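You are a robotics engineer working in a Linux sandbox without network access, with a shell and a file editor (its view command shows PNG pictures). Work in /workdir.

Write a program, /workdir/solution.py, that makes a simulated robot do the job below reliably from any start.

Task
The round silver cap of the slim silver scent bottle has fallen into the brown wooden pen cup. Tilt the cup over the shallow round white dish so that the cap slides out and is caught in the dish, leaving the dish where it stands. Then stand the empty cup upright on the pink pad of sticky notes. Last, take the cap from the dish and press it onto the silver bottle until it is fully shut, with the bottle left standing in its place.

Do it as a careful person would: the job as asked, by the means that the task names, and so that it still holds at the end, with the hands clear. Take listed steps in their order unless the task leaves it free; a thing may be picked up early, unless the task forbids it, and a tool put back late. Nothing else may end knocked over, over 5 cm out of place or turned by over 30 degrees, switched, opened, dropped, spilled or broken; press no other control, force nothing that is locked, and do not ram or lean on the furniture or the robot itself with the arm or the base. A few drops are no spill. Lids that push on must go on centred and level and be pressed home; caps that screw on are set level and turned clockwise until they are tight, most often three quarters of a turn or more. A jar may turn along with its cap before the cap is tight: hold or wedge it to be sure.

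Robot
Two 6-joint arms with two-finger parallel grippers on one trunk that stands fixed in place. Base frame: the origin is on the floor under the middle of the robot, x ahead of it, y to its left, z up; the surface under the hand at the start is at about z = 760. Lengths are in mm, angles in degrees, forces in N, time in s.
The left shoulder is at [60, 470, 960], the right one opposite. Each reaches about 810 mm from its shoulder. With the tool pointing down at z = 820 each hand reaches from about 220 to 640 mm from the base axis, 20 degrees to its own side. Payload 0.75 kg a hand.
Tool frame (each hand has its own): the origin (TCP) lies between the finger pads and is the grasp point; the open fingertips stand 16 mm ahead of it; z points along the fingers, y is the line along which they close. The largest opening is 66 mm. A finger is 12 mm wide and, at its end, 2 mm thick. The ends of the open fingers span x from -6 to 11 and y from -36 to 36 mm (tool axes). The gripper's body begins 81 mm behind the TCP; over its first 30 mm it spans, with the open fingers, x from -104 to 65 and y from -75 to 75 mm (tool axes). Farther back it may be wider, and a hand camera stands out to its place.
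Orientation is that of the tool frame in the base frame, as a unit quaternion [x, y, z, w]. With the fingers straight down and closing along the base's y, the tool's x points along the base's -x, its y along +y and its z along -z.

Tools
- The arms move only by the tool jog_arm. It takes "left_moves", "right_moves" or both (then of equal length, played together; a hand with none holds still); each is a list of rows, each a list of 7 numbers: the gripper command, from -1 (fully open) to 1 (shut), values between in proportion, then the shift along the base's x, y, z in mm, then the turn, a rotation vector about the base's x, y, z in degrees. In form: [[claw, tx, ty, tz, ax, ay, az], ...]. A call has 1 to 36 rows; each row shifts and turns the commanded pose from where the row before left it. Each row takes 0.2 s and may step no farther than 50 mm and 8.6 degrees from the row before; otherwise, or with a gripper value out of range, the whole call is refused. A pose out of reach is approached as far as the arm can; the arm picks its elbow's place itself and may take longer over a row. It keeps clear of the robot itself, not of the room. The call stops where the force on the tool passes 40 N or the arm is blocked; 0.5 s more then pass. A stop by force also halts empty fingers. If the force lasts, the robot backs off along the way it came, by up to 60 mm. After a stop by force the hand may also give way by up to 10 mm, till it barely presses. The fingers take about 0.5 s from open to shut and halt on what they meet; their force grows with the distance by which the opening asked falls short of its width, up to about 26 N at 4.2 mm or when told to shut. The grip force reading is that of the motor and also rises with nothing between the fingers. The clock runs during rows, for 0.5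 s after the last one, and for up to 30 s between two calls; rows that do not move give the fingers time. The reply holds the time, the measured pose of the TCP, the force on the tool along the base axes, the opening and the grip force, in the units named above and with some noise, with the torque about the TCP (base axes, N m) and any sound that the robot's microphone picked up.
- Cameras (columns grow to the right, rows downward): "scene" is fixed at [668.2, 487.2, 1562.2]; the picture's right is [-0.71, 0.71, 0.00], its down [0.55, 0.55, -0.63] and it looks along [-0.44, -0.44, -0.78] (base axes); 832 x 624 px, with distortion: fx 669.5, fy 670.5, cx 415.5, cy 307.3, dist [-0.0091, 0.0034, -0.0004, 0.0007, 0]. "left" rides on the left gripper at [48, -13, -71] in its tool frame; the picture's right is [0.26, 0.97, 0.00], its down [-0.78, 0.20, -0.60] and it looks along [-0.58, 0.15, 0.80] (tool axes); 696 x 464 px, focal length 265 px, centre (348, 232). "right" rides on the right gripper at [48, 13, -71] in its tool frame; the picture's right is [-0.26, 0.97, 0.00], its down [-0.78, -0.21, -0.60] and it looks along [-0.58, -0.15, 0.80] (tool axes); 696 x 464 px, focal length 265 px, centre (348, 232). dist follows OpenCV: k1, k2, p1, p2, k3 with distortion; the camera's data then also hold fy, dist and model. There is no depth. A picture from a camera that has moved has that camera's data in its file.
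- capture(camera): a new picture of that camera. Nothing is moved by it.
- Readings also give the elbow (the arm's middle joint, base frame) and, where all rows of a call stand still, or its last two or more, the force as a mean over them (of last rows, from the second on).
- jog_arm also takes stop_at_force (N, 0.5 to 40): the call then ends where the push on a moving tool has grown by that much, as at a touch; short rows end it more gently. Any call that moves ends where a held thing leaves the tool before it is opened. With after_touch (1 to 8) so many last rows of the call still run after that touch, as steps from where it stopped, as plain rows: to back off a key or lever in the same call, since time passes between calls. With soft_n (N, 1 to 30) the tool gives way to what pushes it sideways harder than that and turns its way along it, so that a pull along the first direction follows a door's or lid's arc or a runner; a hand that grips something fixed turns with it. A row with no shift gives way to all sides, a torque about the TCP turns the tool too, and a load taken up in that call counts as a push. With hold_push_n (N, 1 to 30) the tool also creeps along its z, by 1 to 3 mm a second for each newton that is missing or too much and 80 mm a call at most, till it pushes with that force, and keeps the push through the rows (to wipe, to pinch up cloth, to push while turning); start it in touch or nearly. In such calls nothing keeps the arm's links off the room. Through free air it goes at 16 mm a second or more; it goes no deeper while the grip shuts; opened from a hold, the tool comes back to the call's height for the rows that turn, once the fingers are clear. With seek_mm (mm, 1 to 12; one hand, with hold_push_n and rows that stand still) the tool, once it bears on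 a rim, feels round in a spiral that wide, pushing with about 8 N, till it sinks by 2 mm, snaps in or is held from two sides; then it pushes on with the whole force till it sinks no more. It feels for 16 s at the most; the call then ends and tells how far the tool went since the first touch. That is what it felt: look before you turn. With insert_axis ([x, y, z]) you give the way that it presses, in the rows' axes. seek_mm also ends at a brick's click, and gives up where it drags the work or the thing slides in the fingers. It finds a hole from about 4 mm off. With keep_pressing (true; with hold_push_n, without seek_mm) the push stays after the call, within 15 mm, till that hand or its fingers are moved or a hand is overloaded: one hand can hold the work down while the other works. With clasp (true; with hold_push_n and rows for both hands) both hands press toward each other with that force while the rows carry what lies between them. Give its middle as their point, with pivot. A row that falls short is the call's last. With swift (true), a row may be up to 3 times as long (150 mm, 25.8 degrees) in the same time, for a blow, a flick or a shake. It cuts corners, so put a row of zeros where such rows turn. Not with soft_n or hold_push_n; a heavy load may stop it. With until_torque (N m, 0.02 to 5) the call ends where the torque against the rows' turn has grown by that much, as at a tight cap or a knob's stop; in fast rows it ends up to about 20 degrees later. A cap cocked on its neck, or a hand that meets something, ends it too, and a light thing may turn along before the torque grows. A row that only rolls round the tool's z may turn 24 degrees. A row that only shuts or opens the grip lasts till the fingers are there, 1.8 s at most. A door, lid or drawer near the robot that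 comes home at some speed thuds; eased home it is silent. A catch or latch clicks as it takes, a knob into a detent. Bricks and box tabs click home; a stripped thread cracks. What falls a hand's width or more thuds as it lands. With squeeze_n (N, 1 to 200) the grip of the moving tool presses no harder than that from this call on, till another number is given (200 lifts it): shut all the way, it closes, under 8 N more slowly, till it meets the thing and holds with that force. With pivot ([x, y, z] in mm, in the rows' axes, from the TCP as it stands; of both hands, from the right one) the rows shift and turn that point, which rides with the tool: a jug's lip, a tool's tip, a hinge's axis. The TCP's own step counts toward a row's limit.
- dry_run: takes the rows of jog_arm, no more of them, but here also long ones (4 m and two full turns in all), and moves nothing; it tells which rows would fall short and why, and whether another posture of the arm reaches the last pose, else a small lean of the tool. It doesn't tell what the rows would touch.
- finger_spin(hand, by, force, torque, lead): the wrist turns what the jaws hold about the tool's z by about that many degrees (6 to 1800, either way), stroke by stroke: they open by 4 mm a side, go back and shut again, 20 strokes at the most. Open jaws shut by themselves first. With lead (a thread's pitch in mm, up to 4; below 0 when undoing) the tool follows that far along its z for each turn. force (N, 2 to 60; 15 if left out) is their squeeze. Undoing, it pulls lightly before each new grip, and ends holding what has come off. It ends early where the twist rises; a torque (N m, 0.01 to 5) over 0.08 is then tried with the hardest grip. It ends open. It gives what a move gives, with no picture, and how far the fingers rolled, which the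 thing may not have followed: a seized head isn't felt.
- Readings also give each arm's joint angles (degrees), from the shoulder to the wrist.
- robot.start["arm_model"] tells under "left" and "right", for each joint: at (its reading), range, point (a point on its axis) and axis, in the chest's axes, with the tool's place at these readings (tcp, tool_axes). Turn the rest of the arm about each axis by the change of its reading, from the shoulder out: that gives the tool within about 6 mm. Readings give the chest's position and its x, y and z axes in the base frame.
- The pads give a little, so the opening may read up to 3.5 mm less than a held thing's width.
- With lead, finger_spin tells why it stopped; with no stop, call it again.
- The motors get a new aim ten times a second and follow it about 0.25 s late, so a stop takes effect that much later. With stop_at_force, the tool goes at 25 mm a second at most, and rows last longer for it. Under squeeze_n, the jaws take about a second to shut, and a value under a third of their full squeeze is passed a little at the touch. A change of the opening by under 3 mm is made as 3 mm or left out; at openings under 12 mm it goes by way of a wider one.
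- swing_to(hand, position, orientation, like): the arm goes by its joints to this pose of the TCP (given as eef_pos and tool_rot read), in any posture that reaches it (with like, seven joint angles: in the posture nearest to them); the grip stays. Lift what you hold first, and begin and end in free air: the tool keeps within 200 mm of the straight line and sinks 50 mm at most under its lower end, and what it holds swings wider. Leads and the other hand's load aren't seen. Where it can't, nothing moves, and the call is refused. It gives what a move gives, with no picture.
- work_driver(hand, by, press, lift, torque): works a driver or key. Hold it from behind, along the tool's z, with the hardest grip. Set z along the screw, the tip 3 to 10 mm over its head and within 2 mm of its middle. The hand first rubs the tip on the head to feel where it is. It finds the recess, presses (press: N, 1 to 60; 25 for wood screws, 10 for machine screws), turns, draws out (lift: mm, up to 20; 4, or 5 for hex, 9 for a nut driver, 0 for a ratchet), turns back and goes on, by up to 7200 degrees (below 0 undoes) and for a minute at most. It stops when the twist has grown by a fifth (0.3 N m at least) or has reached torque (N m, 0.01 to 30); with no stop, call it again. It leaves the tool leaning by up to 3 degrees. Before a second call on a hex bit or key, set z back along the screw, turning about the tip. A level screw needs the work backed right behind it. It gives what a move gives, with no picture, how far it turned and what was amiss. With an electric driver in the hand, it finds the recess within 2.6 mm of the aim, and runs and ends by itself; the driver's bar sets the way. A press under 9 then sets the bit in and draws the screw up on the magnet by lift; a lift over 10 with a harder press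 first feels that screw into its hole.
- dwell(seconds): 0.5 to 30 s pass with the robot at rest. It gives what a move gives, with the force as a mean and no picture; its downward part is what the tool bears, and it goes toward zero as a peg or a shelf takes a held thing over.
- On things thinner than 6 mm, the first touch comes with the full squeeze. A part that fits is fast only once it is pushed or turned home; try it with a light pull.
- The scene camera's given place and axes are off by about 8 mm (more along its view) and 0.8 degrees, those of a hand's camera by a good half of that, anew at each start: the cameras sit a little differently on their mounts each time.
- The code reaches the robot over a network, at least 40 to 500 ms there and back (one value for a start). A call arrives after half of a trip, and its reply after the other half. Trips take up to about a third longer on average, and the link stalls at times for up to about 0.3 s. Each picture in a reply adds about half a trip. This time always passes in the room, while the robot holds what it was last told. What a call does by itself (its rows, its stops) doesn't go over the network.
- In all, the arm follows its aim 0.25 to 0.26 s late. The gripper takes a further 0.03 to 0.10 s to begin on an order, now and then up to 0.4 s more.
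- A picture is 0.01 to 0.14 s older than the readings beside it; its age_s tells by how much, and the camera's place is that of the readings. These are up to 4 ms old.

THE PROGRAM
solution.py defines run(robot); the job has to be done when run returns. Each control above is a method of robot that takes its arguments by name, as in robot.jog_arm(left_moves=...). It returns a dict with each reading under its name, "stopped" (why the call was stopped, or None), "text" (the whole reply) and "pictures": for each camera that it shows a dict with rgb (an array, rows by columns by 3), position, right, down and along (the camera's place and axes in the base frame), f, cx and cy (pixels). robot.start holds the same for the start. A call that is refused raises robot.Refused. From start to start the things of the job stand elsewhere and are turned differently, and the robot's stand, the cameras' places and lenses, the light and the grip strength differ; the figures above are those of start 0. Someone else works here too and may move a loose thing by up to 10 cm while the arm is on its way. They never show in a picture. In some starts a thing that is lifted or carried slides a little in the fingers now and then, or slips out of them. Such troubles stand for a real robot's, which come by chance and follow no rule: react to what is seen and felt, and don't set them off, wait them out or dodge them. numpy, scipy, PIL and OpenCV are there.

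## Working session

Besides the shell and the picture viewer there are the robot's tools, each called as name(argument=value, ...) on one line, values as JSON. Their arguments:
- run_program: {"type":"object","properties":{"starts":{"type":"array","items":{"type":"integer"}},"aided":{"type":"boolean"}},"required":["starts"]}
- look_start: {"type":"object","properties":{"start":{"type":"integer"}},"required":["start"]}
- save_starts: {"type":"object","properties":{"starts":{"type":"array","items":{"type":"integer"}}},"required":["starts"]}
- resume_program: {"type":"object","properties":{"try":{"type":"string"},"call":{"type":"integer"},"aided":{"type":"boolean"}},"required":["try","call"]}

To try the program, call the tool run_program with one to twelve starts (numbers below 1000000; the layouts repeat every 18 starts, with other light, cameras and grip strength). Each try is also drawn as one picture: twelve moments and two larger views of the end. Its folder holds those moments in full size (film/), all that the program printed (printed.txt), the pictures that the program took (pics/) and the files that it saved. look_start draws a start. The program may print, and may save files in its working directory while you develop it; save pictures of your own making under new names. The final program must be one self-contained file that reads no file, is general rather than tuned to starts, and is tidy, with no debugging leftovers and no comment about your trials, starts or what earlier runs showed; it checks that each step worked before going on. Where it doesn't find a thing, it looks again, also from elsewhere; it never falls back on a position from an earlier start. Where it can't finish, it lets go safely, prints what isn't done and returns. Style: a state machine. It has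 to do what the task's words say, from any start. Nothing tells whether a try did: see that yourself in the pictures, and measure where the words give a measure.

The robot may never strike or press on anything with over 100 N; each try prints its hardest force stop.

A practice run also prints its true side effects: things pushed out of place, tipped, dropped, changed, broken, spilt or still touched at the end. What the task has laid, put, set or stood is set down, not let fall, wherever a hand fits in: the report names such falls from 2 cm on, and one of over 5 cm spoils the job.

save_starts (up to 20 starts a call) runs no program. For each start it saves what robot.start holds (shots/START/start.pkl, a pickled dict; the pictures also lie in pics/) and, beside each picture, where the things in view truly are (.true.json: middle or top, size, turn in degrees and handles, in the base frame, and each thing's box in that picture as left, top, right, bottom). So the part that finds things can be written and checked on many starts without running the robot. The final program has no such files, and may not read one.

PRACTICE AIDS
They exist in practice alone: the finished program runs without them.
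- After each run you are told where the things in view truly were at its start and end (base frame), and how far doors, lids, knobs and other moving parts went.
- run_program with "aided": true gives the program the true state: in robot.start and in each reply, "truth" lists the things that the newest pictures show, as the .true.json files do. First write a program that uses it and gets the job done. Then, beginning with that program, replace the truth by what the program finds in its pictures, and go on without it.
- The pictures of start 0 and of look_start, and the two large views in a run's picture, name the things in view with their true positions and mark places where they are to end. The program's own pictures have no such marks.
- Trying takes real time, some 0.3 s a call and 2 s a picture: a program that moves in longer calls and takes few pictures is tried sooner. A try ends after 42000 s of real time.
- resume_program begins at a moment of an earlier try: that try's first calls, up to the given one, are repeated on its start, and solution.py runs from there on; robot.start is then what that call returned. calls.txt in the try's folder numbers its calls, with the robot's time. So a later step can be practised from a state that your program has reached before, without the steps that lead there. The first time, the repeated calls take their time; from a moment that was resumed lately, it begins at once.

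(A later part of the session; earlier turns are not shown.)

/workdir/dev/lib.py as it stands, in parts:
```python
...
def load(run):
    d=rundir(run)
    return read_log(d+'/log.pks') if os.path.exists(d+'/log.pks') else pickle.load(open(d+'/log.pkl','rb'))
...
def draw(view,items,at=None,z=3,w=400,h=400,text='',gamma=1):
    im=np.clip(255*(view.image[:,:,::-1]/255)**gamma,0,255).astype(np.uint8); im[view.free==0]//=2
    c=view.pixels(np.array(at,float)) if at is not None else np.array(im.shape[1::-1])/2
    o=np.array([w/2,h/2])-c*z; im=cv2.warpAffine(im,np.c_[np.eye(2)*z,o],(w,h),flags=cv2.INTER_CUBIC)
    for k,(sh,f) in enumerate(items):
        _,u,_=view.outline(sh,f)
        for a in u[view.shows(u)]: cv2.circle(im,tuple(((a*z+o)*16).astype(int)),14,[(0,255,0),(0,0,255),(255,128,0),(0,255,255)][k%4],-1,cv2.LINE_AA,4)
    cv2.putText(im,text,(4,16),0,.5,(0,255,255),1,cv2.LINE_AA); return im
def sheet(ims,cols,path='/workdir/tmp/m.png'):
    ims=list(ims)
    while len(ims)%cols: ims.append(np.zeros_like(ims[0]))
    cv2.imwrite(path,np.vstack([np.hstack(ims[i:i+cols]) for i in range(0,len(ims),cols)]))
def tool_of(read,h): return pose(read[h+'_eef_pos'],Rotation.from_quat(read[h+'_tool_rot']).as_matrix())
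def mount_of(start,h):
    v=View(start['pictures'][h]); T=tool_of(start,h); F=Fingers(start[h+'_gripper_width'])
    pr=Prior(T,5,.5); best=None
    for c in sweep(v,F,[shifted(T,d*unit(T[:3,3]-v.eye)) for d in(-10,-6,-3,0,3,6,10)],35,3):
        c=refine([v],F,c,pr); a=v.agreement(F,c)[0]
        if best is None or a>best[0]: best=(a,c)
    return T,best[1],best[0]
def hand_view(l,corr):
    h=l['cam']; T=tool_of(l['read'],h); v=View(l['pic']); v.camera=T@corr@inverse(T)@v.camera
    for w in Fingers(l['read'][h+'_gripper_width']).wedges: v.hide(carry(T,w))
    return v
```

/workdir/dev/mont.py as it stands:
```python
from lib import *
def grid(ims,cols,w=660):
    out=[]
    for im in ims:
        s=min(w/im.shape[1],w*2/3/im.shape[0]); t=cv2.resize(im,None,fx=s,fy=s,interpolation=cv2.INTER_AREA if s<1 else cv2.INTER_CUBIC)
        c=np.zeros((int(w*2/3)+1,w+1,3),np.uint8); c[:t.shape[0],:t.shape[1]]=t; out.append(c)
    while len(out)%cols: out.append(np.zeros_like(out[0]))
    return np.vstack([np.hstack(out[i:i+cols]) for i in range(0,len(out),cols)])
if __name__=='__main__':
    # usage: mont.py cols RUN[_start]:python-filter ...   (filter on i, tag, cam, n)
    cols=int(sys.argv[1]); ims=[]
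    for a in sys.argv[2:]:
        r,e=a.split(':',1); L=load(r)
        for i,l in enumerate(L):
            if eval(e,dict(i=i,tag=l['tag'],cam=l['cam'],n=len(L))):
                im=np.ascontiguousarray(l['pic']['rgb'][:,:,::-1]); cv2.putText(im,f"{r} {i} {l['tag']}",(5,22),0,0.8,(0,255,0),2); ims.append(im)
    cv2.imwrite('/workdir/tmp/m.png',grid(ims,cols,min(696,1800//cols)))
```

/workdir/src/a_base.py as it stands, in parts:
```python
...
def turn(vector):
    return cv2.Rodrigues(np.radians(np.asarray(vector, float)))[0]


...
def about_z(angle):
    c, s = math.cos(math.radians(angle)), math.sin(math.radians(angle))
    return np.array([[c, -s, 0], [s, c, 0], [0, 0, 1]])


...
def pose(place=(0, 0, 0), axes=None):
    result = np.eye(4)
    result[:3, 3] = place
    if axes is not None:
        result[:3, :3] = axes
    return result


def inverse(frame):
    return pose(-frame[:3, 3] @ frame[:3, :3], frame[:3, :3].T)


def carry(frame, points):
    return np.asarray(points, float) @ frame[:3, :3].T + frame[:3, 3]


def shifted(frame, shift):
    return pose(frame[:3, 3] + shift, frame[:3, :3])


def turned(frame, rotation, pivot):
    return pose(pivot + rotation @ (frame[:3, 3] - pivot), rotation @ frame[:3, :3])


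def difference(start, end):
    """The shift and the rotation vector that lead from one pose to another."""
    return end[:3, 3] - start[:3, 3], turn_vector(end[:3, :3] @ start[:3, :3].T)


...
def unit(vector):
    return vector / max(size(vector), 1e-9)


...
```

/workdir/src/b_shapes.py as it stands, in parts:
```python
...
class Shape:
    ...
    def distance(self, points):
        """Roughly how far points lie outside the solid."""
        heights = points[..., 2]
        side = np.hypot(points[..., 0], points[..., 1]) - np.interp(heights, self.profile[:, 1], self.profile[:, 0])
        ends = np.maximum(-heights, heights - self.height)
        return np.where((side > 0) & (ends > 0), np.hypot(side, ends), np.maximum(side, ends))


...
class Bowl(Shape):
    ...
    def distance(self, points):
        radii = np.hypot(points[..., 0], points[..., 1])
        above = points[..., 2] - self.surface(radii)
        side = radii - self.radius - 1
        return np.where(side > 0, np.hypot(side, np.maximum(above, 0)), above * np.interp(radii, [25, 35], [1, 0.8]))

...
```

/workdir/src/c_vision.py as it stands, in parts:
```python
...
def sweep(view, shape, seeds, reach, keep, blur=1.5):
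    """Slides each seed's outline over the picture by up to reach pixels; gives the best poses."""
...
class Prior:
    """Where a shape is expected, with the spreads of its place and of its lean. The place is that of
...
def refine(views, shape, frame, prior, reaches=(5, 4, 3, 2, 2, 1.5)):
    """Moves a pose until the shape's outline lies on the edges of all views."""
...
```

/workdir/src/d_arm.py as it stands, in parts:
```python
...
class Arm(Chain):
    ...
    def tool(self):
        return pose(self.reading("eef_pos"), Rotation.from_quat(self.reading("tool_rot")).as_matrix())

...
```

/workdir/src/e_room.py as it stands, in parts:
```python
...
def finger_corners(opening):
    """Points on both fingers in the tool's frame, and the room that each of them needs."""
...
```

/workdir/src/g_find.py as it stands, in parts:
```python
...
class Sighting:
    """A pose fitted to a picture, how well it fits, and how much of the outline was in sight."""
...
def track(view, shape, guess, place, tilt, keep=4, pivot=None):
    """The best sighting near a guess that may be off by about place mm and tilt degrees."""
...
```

View /workdir/tmp/m.png

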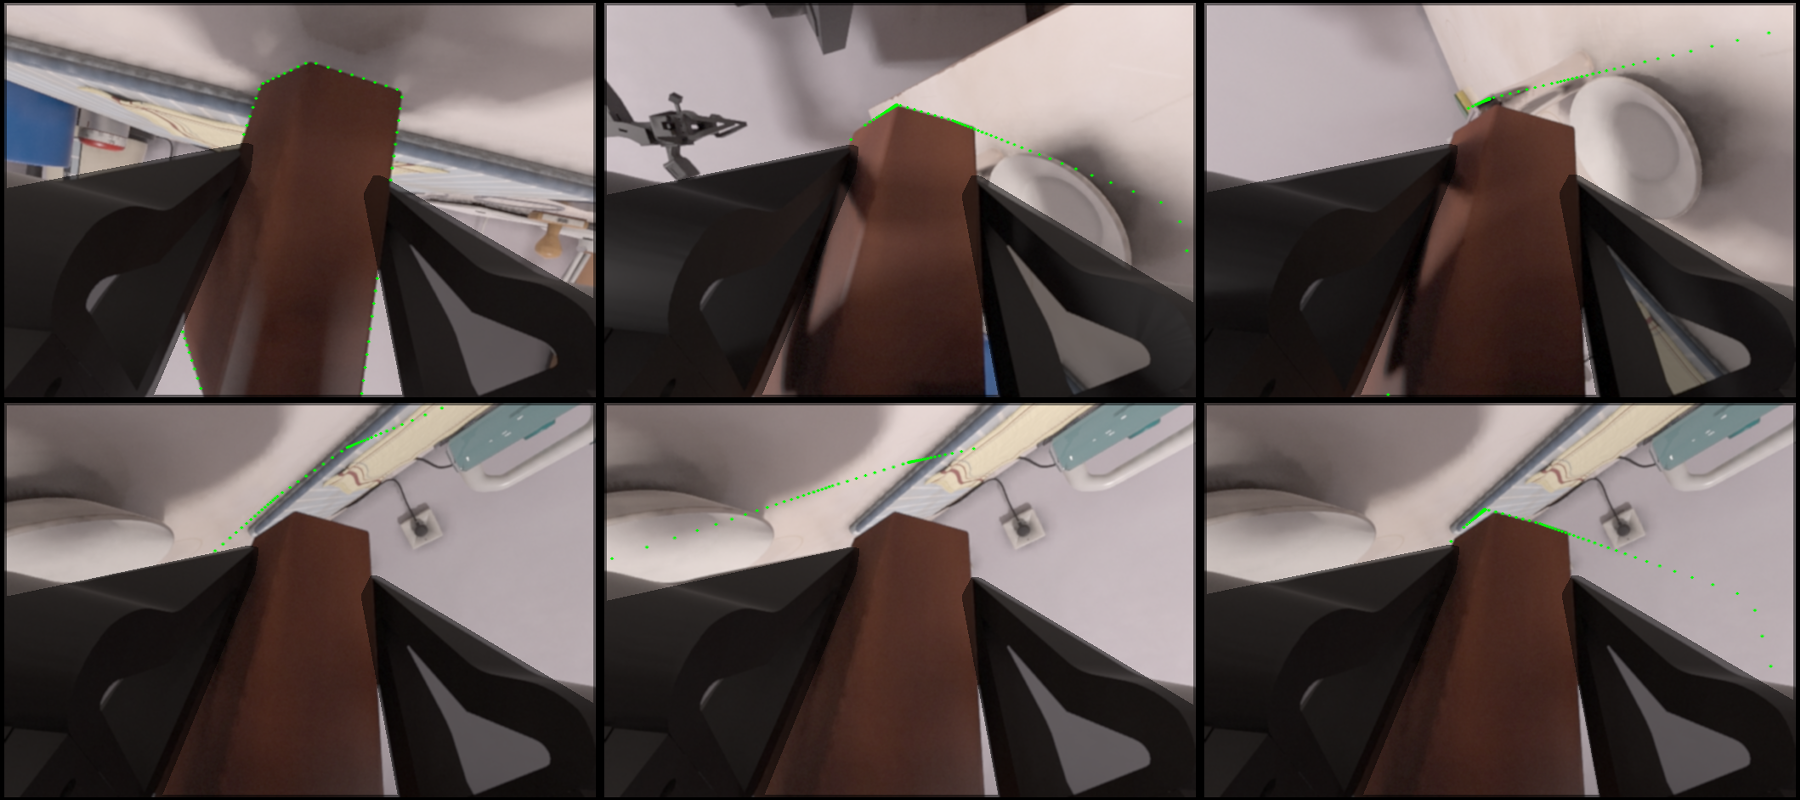

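```bash
cd /workdir/dev; cat > t26.py <<'EOF'
from lib import *
import time
L=load('35_8')
T0,F0,_=mount_of(dict(L[0]['read'],pictures={l['cam']:l['pic'] for l in L[:3]}),'left'); corr=inverse(F0)@T0
t11=tool_of(L[11]['read'],'left'); cup=pose([607.4,233.9,780.9],turn(np.array([-np.sin(np.radians(-118)),np.cos(np.radians(-118)),0])*4))
v=hand_view(L[11],corr); s=max((track(v,CUP,cup@pose(axes=about_z(a)),2,3) for a in range(0,60,10)),key=lambda s:s.merit); held=inverse(t11)@s.frame
ims=[draw(v,[(CUP,s.frame)],z=.85,w=600,h=400,gamma=.6)]
def ok(v,tool,f):
    return CUP.distance(carry(inverse(f),np.array([v.eye,carry(tool,[0,0,-72])]))).min()>0 and abs(carry(inverse(tool)@f,UP*25)[1])<6 and CUP.distance(carry(inverse(f)@tool,[3,0,4]))<-3
for i in [i for i,l in enumerate(L) if l['cam']=='left' and i>11][:5]:
    l=L[i]; v=hand_view(l,corr); tool=tool_of(l['read'],'left'); guess=tool@held; pinch=carry(tool,[3,0,6]); t=time.time()
    seeds=[shifted(turned(guess,turn(tool[:3,1]*a),pinch),unit(pinch-v.eye)*d) for a in range(-42,43,7) for d in range(-12,13,4)]
    sw=[f for f in sweep(v,CUP,seeds,55,300) if ok(v,tool,f)]
    o=[Sighting(v,CUP,refine([v],CUP,sd,Prior(sd,4,4))) for sd in sw[:20]]
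    print([(round(x.fit,2),round(x.share,2)) for x in o])
    o.sort(key=lambda s:-s.merit); b=o[0]; d=difference(held,inverse(tool)@b.frame)
    print(i,len(sw),round(b.fit,2),round(b.share,2),d,time.time()-t,[round(x.merit,2) for x in o[:6]])
    ims.append(draw(v,[(CUP,b.frame)],z=.85,w=600,h=400,gamma=.6))
sheet(ims,3)
EOF
python3 t26.py
```

```text
[(0.49, 0.61), (0.33, 0.79), (0.36, 0.79), (0.35, 0.8), (0.34, 0.81), (0.35, 0.85), (0.34, 0.81), (0.38, 0.63), (0.32, 0.83), (0.35, 0.78), (0.36, 0.81), (0.35, 0.79), (1.0, 0.33), (0.38, 0.66), (0.3, 0.81), (0.31, 0.74), (0.48, 0.61), (0.38, 0.58), (0.42, 0.6), (0.39, 0.46)]
12 61 1.0 0.33 (array([-18.39,  -0.69,   2.05]), array([ -0.57, -17.56,  -0.61])) 0.3762836456298828 [0.57, 0.38, 0.38, 0.33, 0.33, 0.32]
[(0.45, 0.4), (0.39, 0.8), (0.36, 0.82), (0.42, 0.81), (0.39, 0.82), (0.67, 0.4), (0.35, 0.87), (0.39, 0.81), (0.29, 0.8), (0.38, 0.86), (0.36, 0.86), (0.34, 0.81), (0.57, 0.5), (0.27, 0.8), (0.5, 0.52), (0.35, 0.85), (0.3, 0.85), (0.38, 0.79), (0.36, 0.79), (0.64, 0.48)]
13 46 0.64 0.48 (array([-22.55,   4.97,  11.88]), array([ -1.82, -22.23,  -1.51])) 0.37993597984313965 [0.44, 0.43, 0.41, 0.38, 0.36, 0.36]
[(1.14, 0.31), (0.75, 0.4), (0.96, 0.36), (1.17, 0.31), (0.55, 0.5), (0.72, 0.42), (1.37, 0.32), (0.97, 0.29), (0.5, 0.47), (0.37, 0.52), (0.6, 0.36), (0.64, 0.3), (0.5, 0.45), (0.29, 0.53), (0.46, 0.43), (0.58, 0.43), (0.38, 0.52), (0.39, 0.52), (0.4, 0.46), (0.25, 0.69)]
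15 37 1.37 0.32 (array([-21.81,  -0.7 ,   4.37]), array([  0.17, -20.73,  -0.66])) 0.36510419845581055 [0.78, 0.65, 0.63, 0.58, 0.52, 0.47]
[(1.33, 0.32), (0.92, 0.37), (0.6, 0.47), (0.83, 0.39), (0.66, 0.43), (1.12, 0.31), (0.61, 0.47), (0.45, 0.52), (0.37, 0.53), (0.69, 0.28), (1.03, 0.29), (0.43, 0.48), (0.53, 0.3), (0.24, 0.81), (0.33, 0.57), (0.3, 0.68), (0.58, 0.44), (0.42, 0.47), (0.7, 0.35), (0.41, 0.45)]
17 35 1.33 0.32 (array([-21.67,  -1.28,   4.37]), array([  0.27, -21.59,  -0.4 ])) 0.3609354496002197 [0.75, 0.62, 0.56, 0.56, 0.52, 0.44]
[(1.11, 0.31), (0.96, 0.36), (0.63, 0.43), (1.1, 0.29), (0.63, 0.44), (0.94, 0.35), (0.55, 0.48), (0.93, 0.29), (0.34, 0.51), (0.48, 0.46), (0.57, 0.31), (0.34, 0.52), (0.5, 0.41), (0.57, 0.45), (0.2, 0.65), (0.3, 0.45), (0.33, 0.53), (0.21, 0.81), (0.3, 0.55), (0.29, 0.79)]
19 35 1.11 0.31 (array([-20.75,  -3.38,  -1.6 ]), array([  0.47, -20.4 ,  -1.08])) 0.37061357498168945 [0.62, 0.59, 0.58, 0.55, 0.5, 0.42]
```

View /workdir/tmp/m.png

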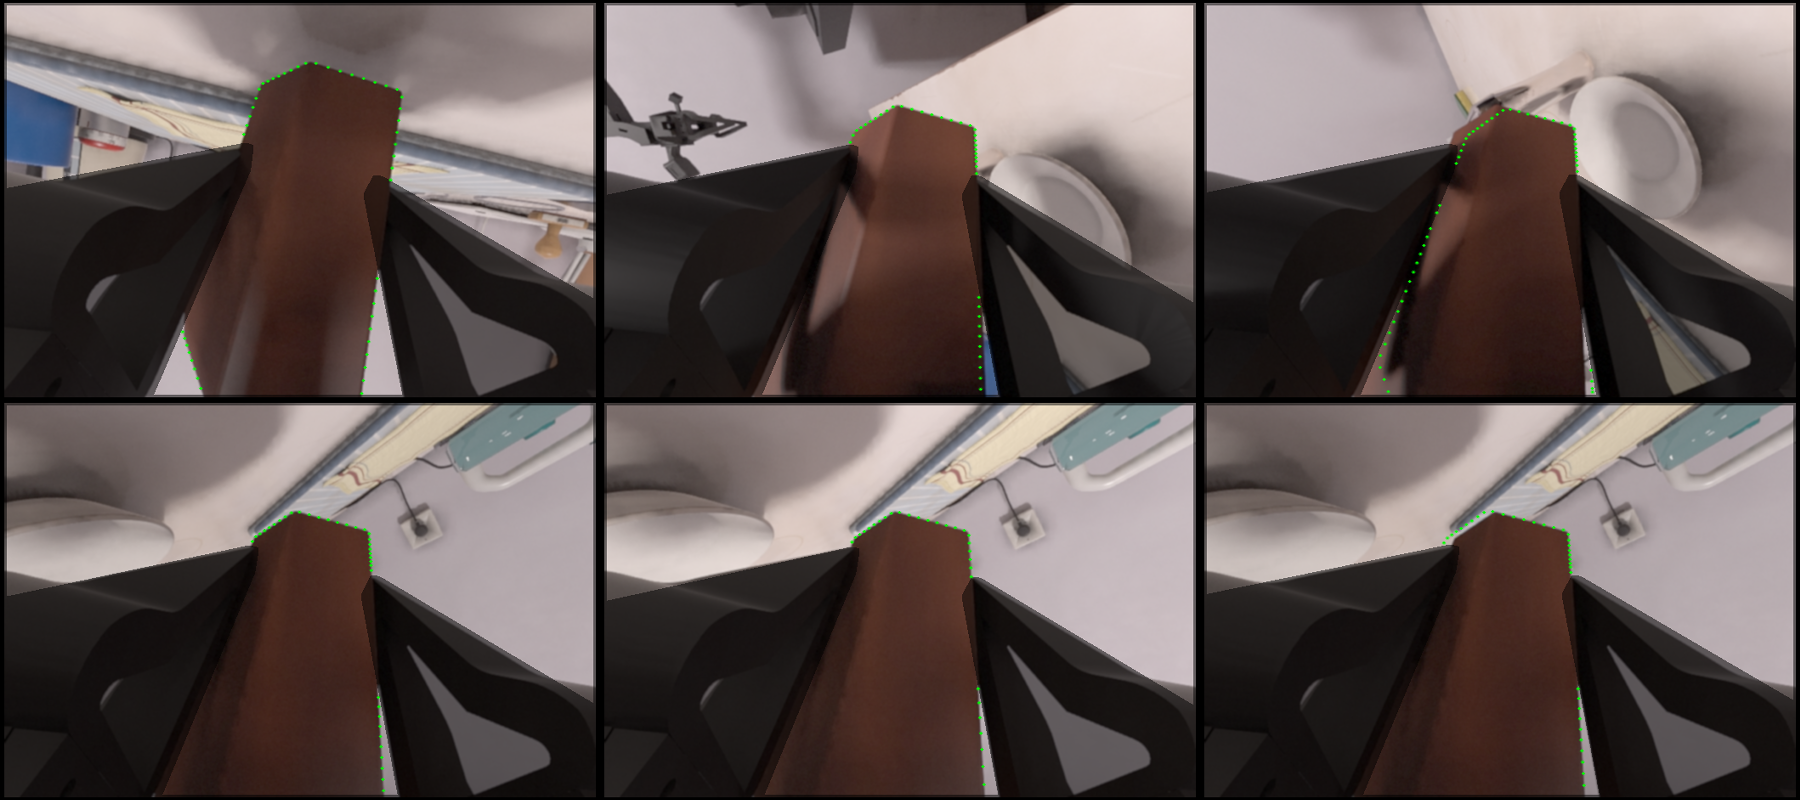

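```bash
cd /workdir; grep -v "^[0-9]* moved\|REFUSED" runs/035_start6/dbg.txt | cut -c1-230 | sed -n '150,$p' | head -90
```

```text
-- survey 232 456.8
-- find_cap 233 456.8
233 plan left [51. 40. 70. -0. 65. -0.] spare 39 pitch 85  | 
235 dish <1.12/0.42 [423.2  24.3 764.2] h75 t1> | dish [424.0, 27.0, 772.0] t0
235 cap 0.27 False | cap [498.0, -129.0, 779.0] t180
-- search_table 235 464.1
237 stray [ 494.  -132.6  773. ] 0.80 | 
237 plan right [38. 34. 79.  0. 62.  0.] spare 12 pitch 85  | 
239 cap 0.86 <0.85/1.00 [ 500.  -133.4  798.7] h136 t179> | cap [498.0, -129.0, 779.0] t180
-- reach_cap 239 478.0
239 plan right [ 46.  43.  83. -36.  42.  81.] spare -4 pitch 61 opening=42 | 
-- take_cap 241 485.6
242 cap <0.87/1.00 [ 497.4 -134.3  797. ] h93 t177> 0.78 | cap [498.0, -129.0, 779.0] t180
244 cap <0.90/1.00 [ 498.  -134.7  797.3] h96 t177> 0.77 | cap [498.0, -129.0, 779.0] t180
   [call 248 jog_arm stopped in row 1 (right hand): the force on the tool passed its limit at 40 N (the readings are from after the stop); the commanded pose is now the measured one [] ]
Setback in take_cap: the right arm was stopped in a small step.
-- recover 248 491.8
-- survey 251 501.5
-- find_cap 252 501.5
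252 plan right [54. 38. 79.  0. 46.  0.] spare 34 pitch 72  | 
254 dish <0.80/0.72 [428.3  21.5 762. ] h-45 t2> | dish [424.0, 27.0, 772.0] t0
254 cap 0.55 False | cap [498.0, -129.0, 779.0] t180
-- search_table 254 508.6
256 stray [ 499.1 -135.4  773. ] 0.80 | 
256 plan right [37. 34. 78.  0. 63.  0.] spare 13 pitch 85  | 
258 cap 0.87 <0.84/1.00 [ 501.5 -132.7  797.7] h165 t177> | cap [498.0, -129.0, 779.0] t180
-- reach_cap 258 522.5
258 plan right [ 45.  44.  81. -33.  43.  78.] spare -5 pitch 63 opening=42 | 
-- take_cap 260 529.7
261 cap <0.85/1.00 [ 497.3 -133.9  797. ] h95 t177> 0.75 | cap [498.0, -129.0, 779.0] t180
263 cap <0.89/1.00 [ 497.8 -134.3  797.1] h100 t177> 0.77 | cap [498.0, -129.0, 779.0] t180
   [call 267 jog_arm stopped in row 1 (right hand): the force on the tool passed its limit at 40 N (the readings are from after the stop); the commanded pose is now the measured one [] ]
Setback in take_cap: the right arm was stopped in a small step.
-- recover 267 535.9
-- survey 270 545.7
-- find_cap 271 545.7
271 plan right [53. 38. 78.  0. 46.  0.] spare 34 pitch 72  | 
273 dish <0.79/0.74 [429.1  23.1 760.9] h-57 t3> | dish [424.0, 27.0, 772.0] t0
273 cap 0.55 False | cap [498.0, -129.0, 779.0] t180
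-- search_table 273 552.8
275 stray [ 499.9 -133.8  773. ] 0.80 | 
275 plan right [37. 35. 77.  0. 63.  0.] spare 12 pitch 85  | 
277 cap 0.85 <0.79/1.00 [ 501.2 -132.8  797.9] h166 t178> | cap [498.0, -129.0, 779.0] t180
-- reach_cap 277 566.7
277 plan right [26. 41. 98. 79. 31. 69.] spare -5 pitch 45 opening=42 | 
-- take_cap 279 577.6
280 cap <0.92/1.00 [ 504.5 -133.1  801.1] h146 t176> 0.51 | cap [498.0, -129.0, 779.0] t180
282 cap <0.94/1.00 [ 505.3 -132.6  801.3] h146 t176> 0.44 | cap [498.0, -129.0, 779.0] t180
284 cap <0.98/1.00 [ 505.2 -132.9  801.2] h147 t176> 0.31 | cap [498.0, -129.0, 779.0] t180
286 cap <0.91/1.00 [ 505.  -133.1  801.4] h151 t175> 0.25 | cap [498.0, -129.0, 779.0] t180
291 load <0.98/0.70 [ 507.7 -133.   834.2] h156 t175> [-0.5  0.1 -0.5] [0.4 0.1 0.4] 23.70 | cap [501.0, -129.0, 812.0] t180
-- reach_bottle 291 587.8
-- lay_cap 291 587.8
291 plan right [54. 47. 74. -2. 29.  1.] spare 3 pitch 60 heading=53 dip=15 | 
294 load <0.96/0.71 [416.5   8.9 833.6] h54 t109> [0.4 0.7 0.2] [0.4 0.8 0.5] 23.70 | cap [426.0, 26.0, 826.0] t109
294 dish <0.65/0.57 [422.4  26.6 761.8] h-29 t2> | dish [424.0, 27.0, 772.0] t0
296 load <0.91/0.70 [412.1  10.3 811.1] h54 t105> [-0.3 -0.3 -0.2] [-0.3 -0.2 -0.3] 23.70 | cap [421.0, 28.0, 805.0] t105
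296 dish <0.71/0.58 [424.1  25.8 761.6] h-45 t3> | dish [424.0, 27.0, 772.0] t0
298 load <0.97/0.69 [411.6  10.2 798.2] h54 t105> [ 0.4  0.2 -0.1] [-0.2  0.1 -0.2] 23.70 | cap [421.0, 28.0, 792.0] t105
298 dish <0.89/0.57 [424.7  25.  761.9] h-44 t4> | dish [424.0, 27.0, 772.0] t0
301 load <0.97/0.70 [413.7  11.  793.4] h52 t105> [-0.3 -0.2 -0.3] [ 0.6 -0.2  0.6] 23.30 | cap [423.0, 29.0, 787.0] t105
301 dish <0.90/0.61 [425.   25.  762.1] h-45 t4> | dish [424.0, 27.0, 772.0] t0
-- find_cap 304 610.3
304 plan right [53. 38. 78.  0. 46.  0.] spare 34 pitch 72  | 
306 dish <0.87/0.72 [427.7  24.  760.4] h-59 t3> | dish [424.0, 27.0, 772.0] t0
306 cap 0.89 <0.71/0.77 [406.2   9.3 782.5] h57 t91> | cap [414.0, 29.0, 780.0] t90
-- reach_cap 306 611.9
306 plan left [46. 51. 63. 15. 61. 95.] spare -0 pitch 75 opening=42 | 
-- take_cap 309 628.3
310 cap <0.29/1.00 [408.4   8.6 786.6] h58 t92> 0.84 | cap [414.0, 29.0, 780.0] t90
312 cap <0.50/1.00 [405.7  10.5 784.1] h63 t90> 0.94 | cap [414.0, 29.0, 780.0] t90
316 cap <0.58/1.00 [405.7  11.1 785.4] h63 t91> 0.89 | cap [414.0, 29.0, 780.0] t90
319 cap <0.62/1.00 [405.7  11.7 785. ] h63 t90> 0.88 | cap [414.0, 29.0, 780.0] t90
330 load <0.61/0.77 [407.   12.5 810.9] h63 t90> [-1.3 -0.3  2.1] [-0.  -0.2  0. ] 23.30 | cap [415.0, 29.0, 809.0] t90
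-- reach_bottle 330 645.8
330 plan left [ 70.  51.  73.  63. -37. -49.] spare 59 pitch 12 heading=-37 | 
335 load <0.58/0.77 [367.3 -75.3 885.8] h-36 t22> [ 0.7  0.3 -1.4] [ 0.1  5.5 -0.8] 23.30 | cap [368.0, -85.0, 903.0] t24
335 bottle <0.75/0.73 [ 408.4 -130.4  762.9] h60 t1> [-42.3  52.9   6.2] | [-37.  50. 124.] t24 b0
-- post_watcher 335 656.6
335 plan right [  17.   14.  121. -111.  -51.   59.] spare 23 pitch 40  | 
340 post <0.55/1.00 [ 410.7 -137.4  764.4] h-21 t3> | 
-- bring_cap_over 340 666.6
343 load <0.67/0.76 [ 398.4 -100.7  904.1] h-36 t19> [-0.5  0.3 -1.2] [-0.1  2.3  0.9] 23.30 | cap [398.0, -111.0, 921.0] t18
343 bottle <0.99/0.31 [ 407.1 -130.9  763.5] h39 t1> [-10.8  28.4  23.9] | [ -7.  24. 142.] t18 b0
344 cross <0.41/0.81 [ 410.  -112.6  906.4] h-39 t21> <0.58/1.00 [ 408.8 -137.2  764.5] h-18 t4> -4.19 [-7.7 25.9 23.9] | [ -7.  24. 142.] t18 b0
346 load <0.64/0.76 [ 417.3 -130.   908.5] h-30 t17> [ 0.1 -0.3 -0.1] [ 0.1  0.3 -0.8] 23.30 | cap [417.0, -139.0, 926.0] t16
346 bottle <0.00/0.00 [ 404.  -128.4  763.5] h39 t1> | [ 12.  -4. 147.] t16 b0
Setback in bring_cap_over: the bottle is not where it was.
-- recover 346 672.1
-- survey 355 694.5
```

```bash
cd /workdir/dev; cat > t27.py <<'EOF'
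from lib import *
L=load('35_6')
for i,l in enumerate(L):
    if l['call'] in(242,244,251,252,261,263): print(i,l['call'],l['cam'],l['tag'],l['read']['right_eef_pos'],l['read']['right_joint angles'],l['read']['right_force'])
l=[l for l in L if l['call']==244][0]
class R: start=l['read']
a=Rig(R).arms[1]; T=a.tool
for back in(0,17,35):
    t=shifted(T,T[:3,2]*back); print(back,[carry(t,b)[np.argmin(carry(t,b)[:,2])].round() for b in a.blocks],carry(t,finger_corners(42)[0])[:,2].min())
print(T)
print([ (t['name'],t['centre']) for t in l['truth']])
EOF
python3 t27.py; sed -n 240,252p ../runs/035_start6/calls.txt; python3 - <<'EOF'
from lib import *
from mont import grid
L=load('35_6')
cv2.imwrite('/workdir/tmp/m.png',grid([np.ascontiguousarray(l['pic']['rgb'][:,:,::-1]) for l in L if l['call'] in(237,242,244,263)],2,696))
EOF
```

```text
69 242 right take_cap [469.4, -129.7, 833.5] [49.1, 35.7, 0.0, 87.1, -36.2, 47.3, 81.6] [2.5, 4.5, 5.2]
70 244 right take_cap [478.8, -132.5, 813.7] [47.1, 37.1, 0.0, 88.8, -36.3, 40.8, 83.0] [3.2, 3.6, 6.5]
71 252 scene survey [289.5, -467.2, 1088.1] [-0.6, -35.0, 0.0, 117.4, 1.5, 81.5, -0.2] [11.4, 1.6, 6.2]
75 261 right take_cap [471.0, -127.7, 835.0] [48.8, 36.3, 0.0, 85.0, -33.5, 49.1, 78.5] [-2.5, -1.2, 5.2]
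76 263 right take_cap [479.7, -130.8, 813.2] [47.2, 37.6, 0.0, 87.8, -35.7, 41.7, 82.1] [2.8, 3.4, 5.0]
0 [array([ 405., -191.,  857.]), array([ 474., -161.,  914.]), array([ 391., -114.,  841.]), array([ 390., -158.,  908.])] 794.343535317096
17 [array([ 414., -192.,  843.]), array([ 483., -161.,  899.]), array([ 399., -115.,  826.]), array([ 398., -158.,  894.])] 779.5534022990115
35 [array([ 422., -192.,  827.]), array([ 491., -162.,  883.]), array([ 408., -116.,  811.]), array([ 407., -159.,  878.])] 763.8932614563338
[[  -0.85    0.17    0.49  478.8 ]
 [   0.18    0.98   -0.04 -132.5 ]
 [  -0.49    0.05   -0.87  813.7 ]
 [   0.      0.      0.      1.  ]]
[('wooden pen cup', [455.0, 422.0, 822.0]), ('trinket dish', [424.0, 27.0, 772.0]), ('sticky notes', [454.0, 423.0, 765.0]), ('silver scent bottle', [404.0, -135.0, 819.0]), ('silver bottle cap', [498.0, -129.0, 779.0]), ('teaspoon', [590.0, -320.0, 767.0]), ('mug', [695.0, -280.0, 807.0]), ('mug', [765.0, -180.0, 807.0]), ('dial', [865.0, -150.0, 808.0]), ('kitchen timer', [865.0, -150.0, 777.0]), ('coffee jar', [805.0, -350.0, 841.0]), ('creased handkerchief', [768.0, 147.0, 777.0]), ('table ironing board', [765.0, 150.0, 768.0]), ('lid', [805.0, -350.0, 913.0]), ('kettle switch', [863.0, -288.0, 798.0]), ('water bottle', [770.0, -460.0, 866.0])]
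240 484.2 s jog_arm
241 485.6 s jog_arm
242 485.7 s capture
243 487.3 s jog_arm
244 487.4 s capture
245 489.1 s jog_arm
246 489.9 s jog_arm
247 490.7 s jog_arm
248 491.8 s jog_arm
249 493.2 s jog_arm
250 495.6 s jog_arm
251 501.5 s jog_arm
252 501.6 s capture
```

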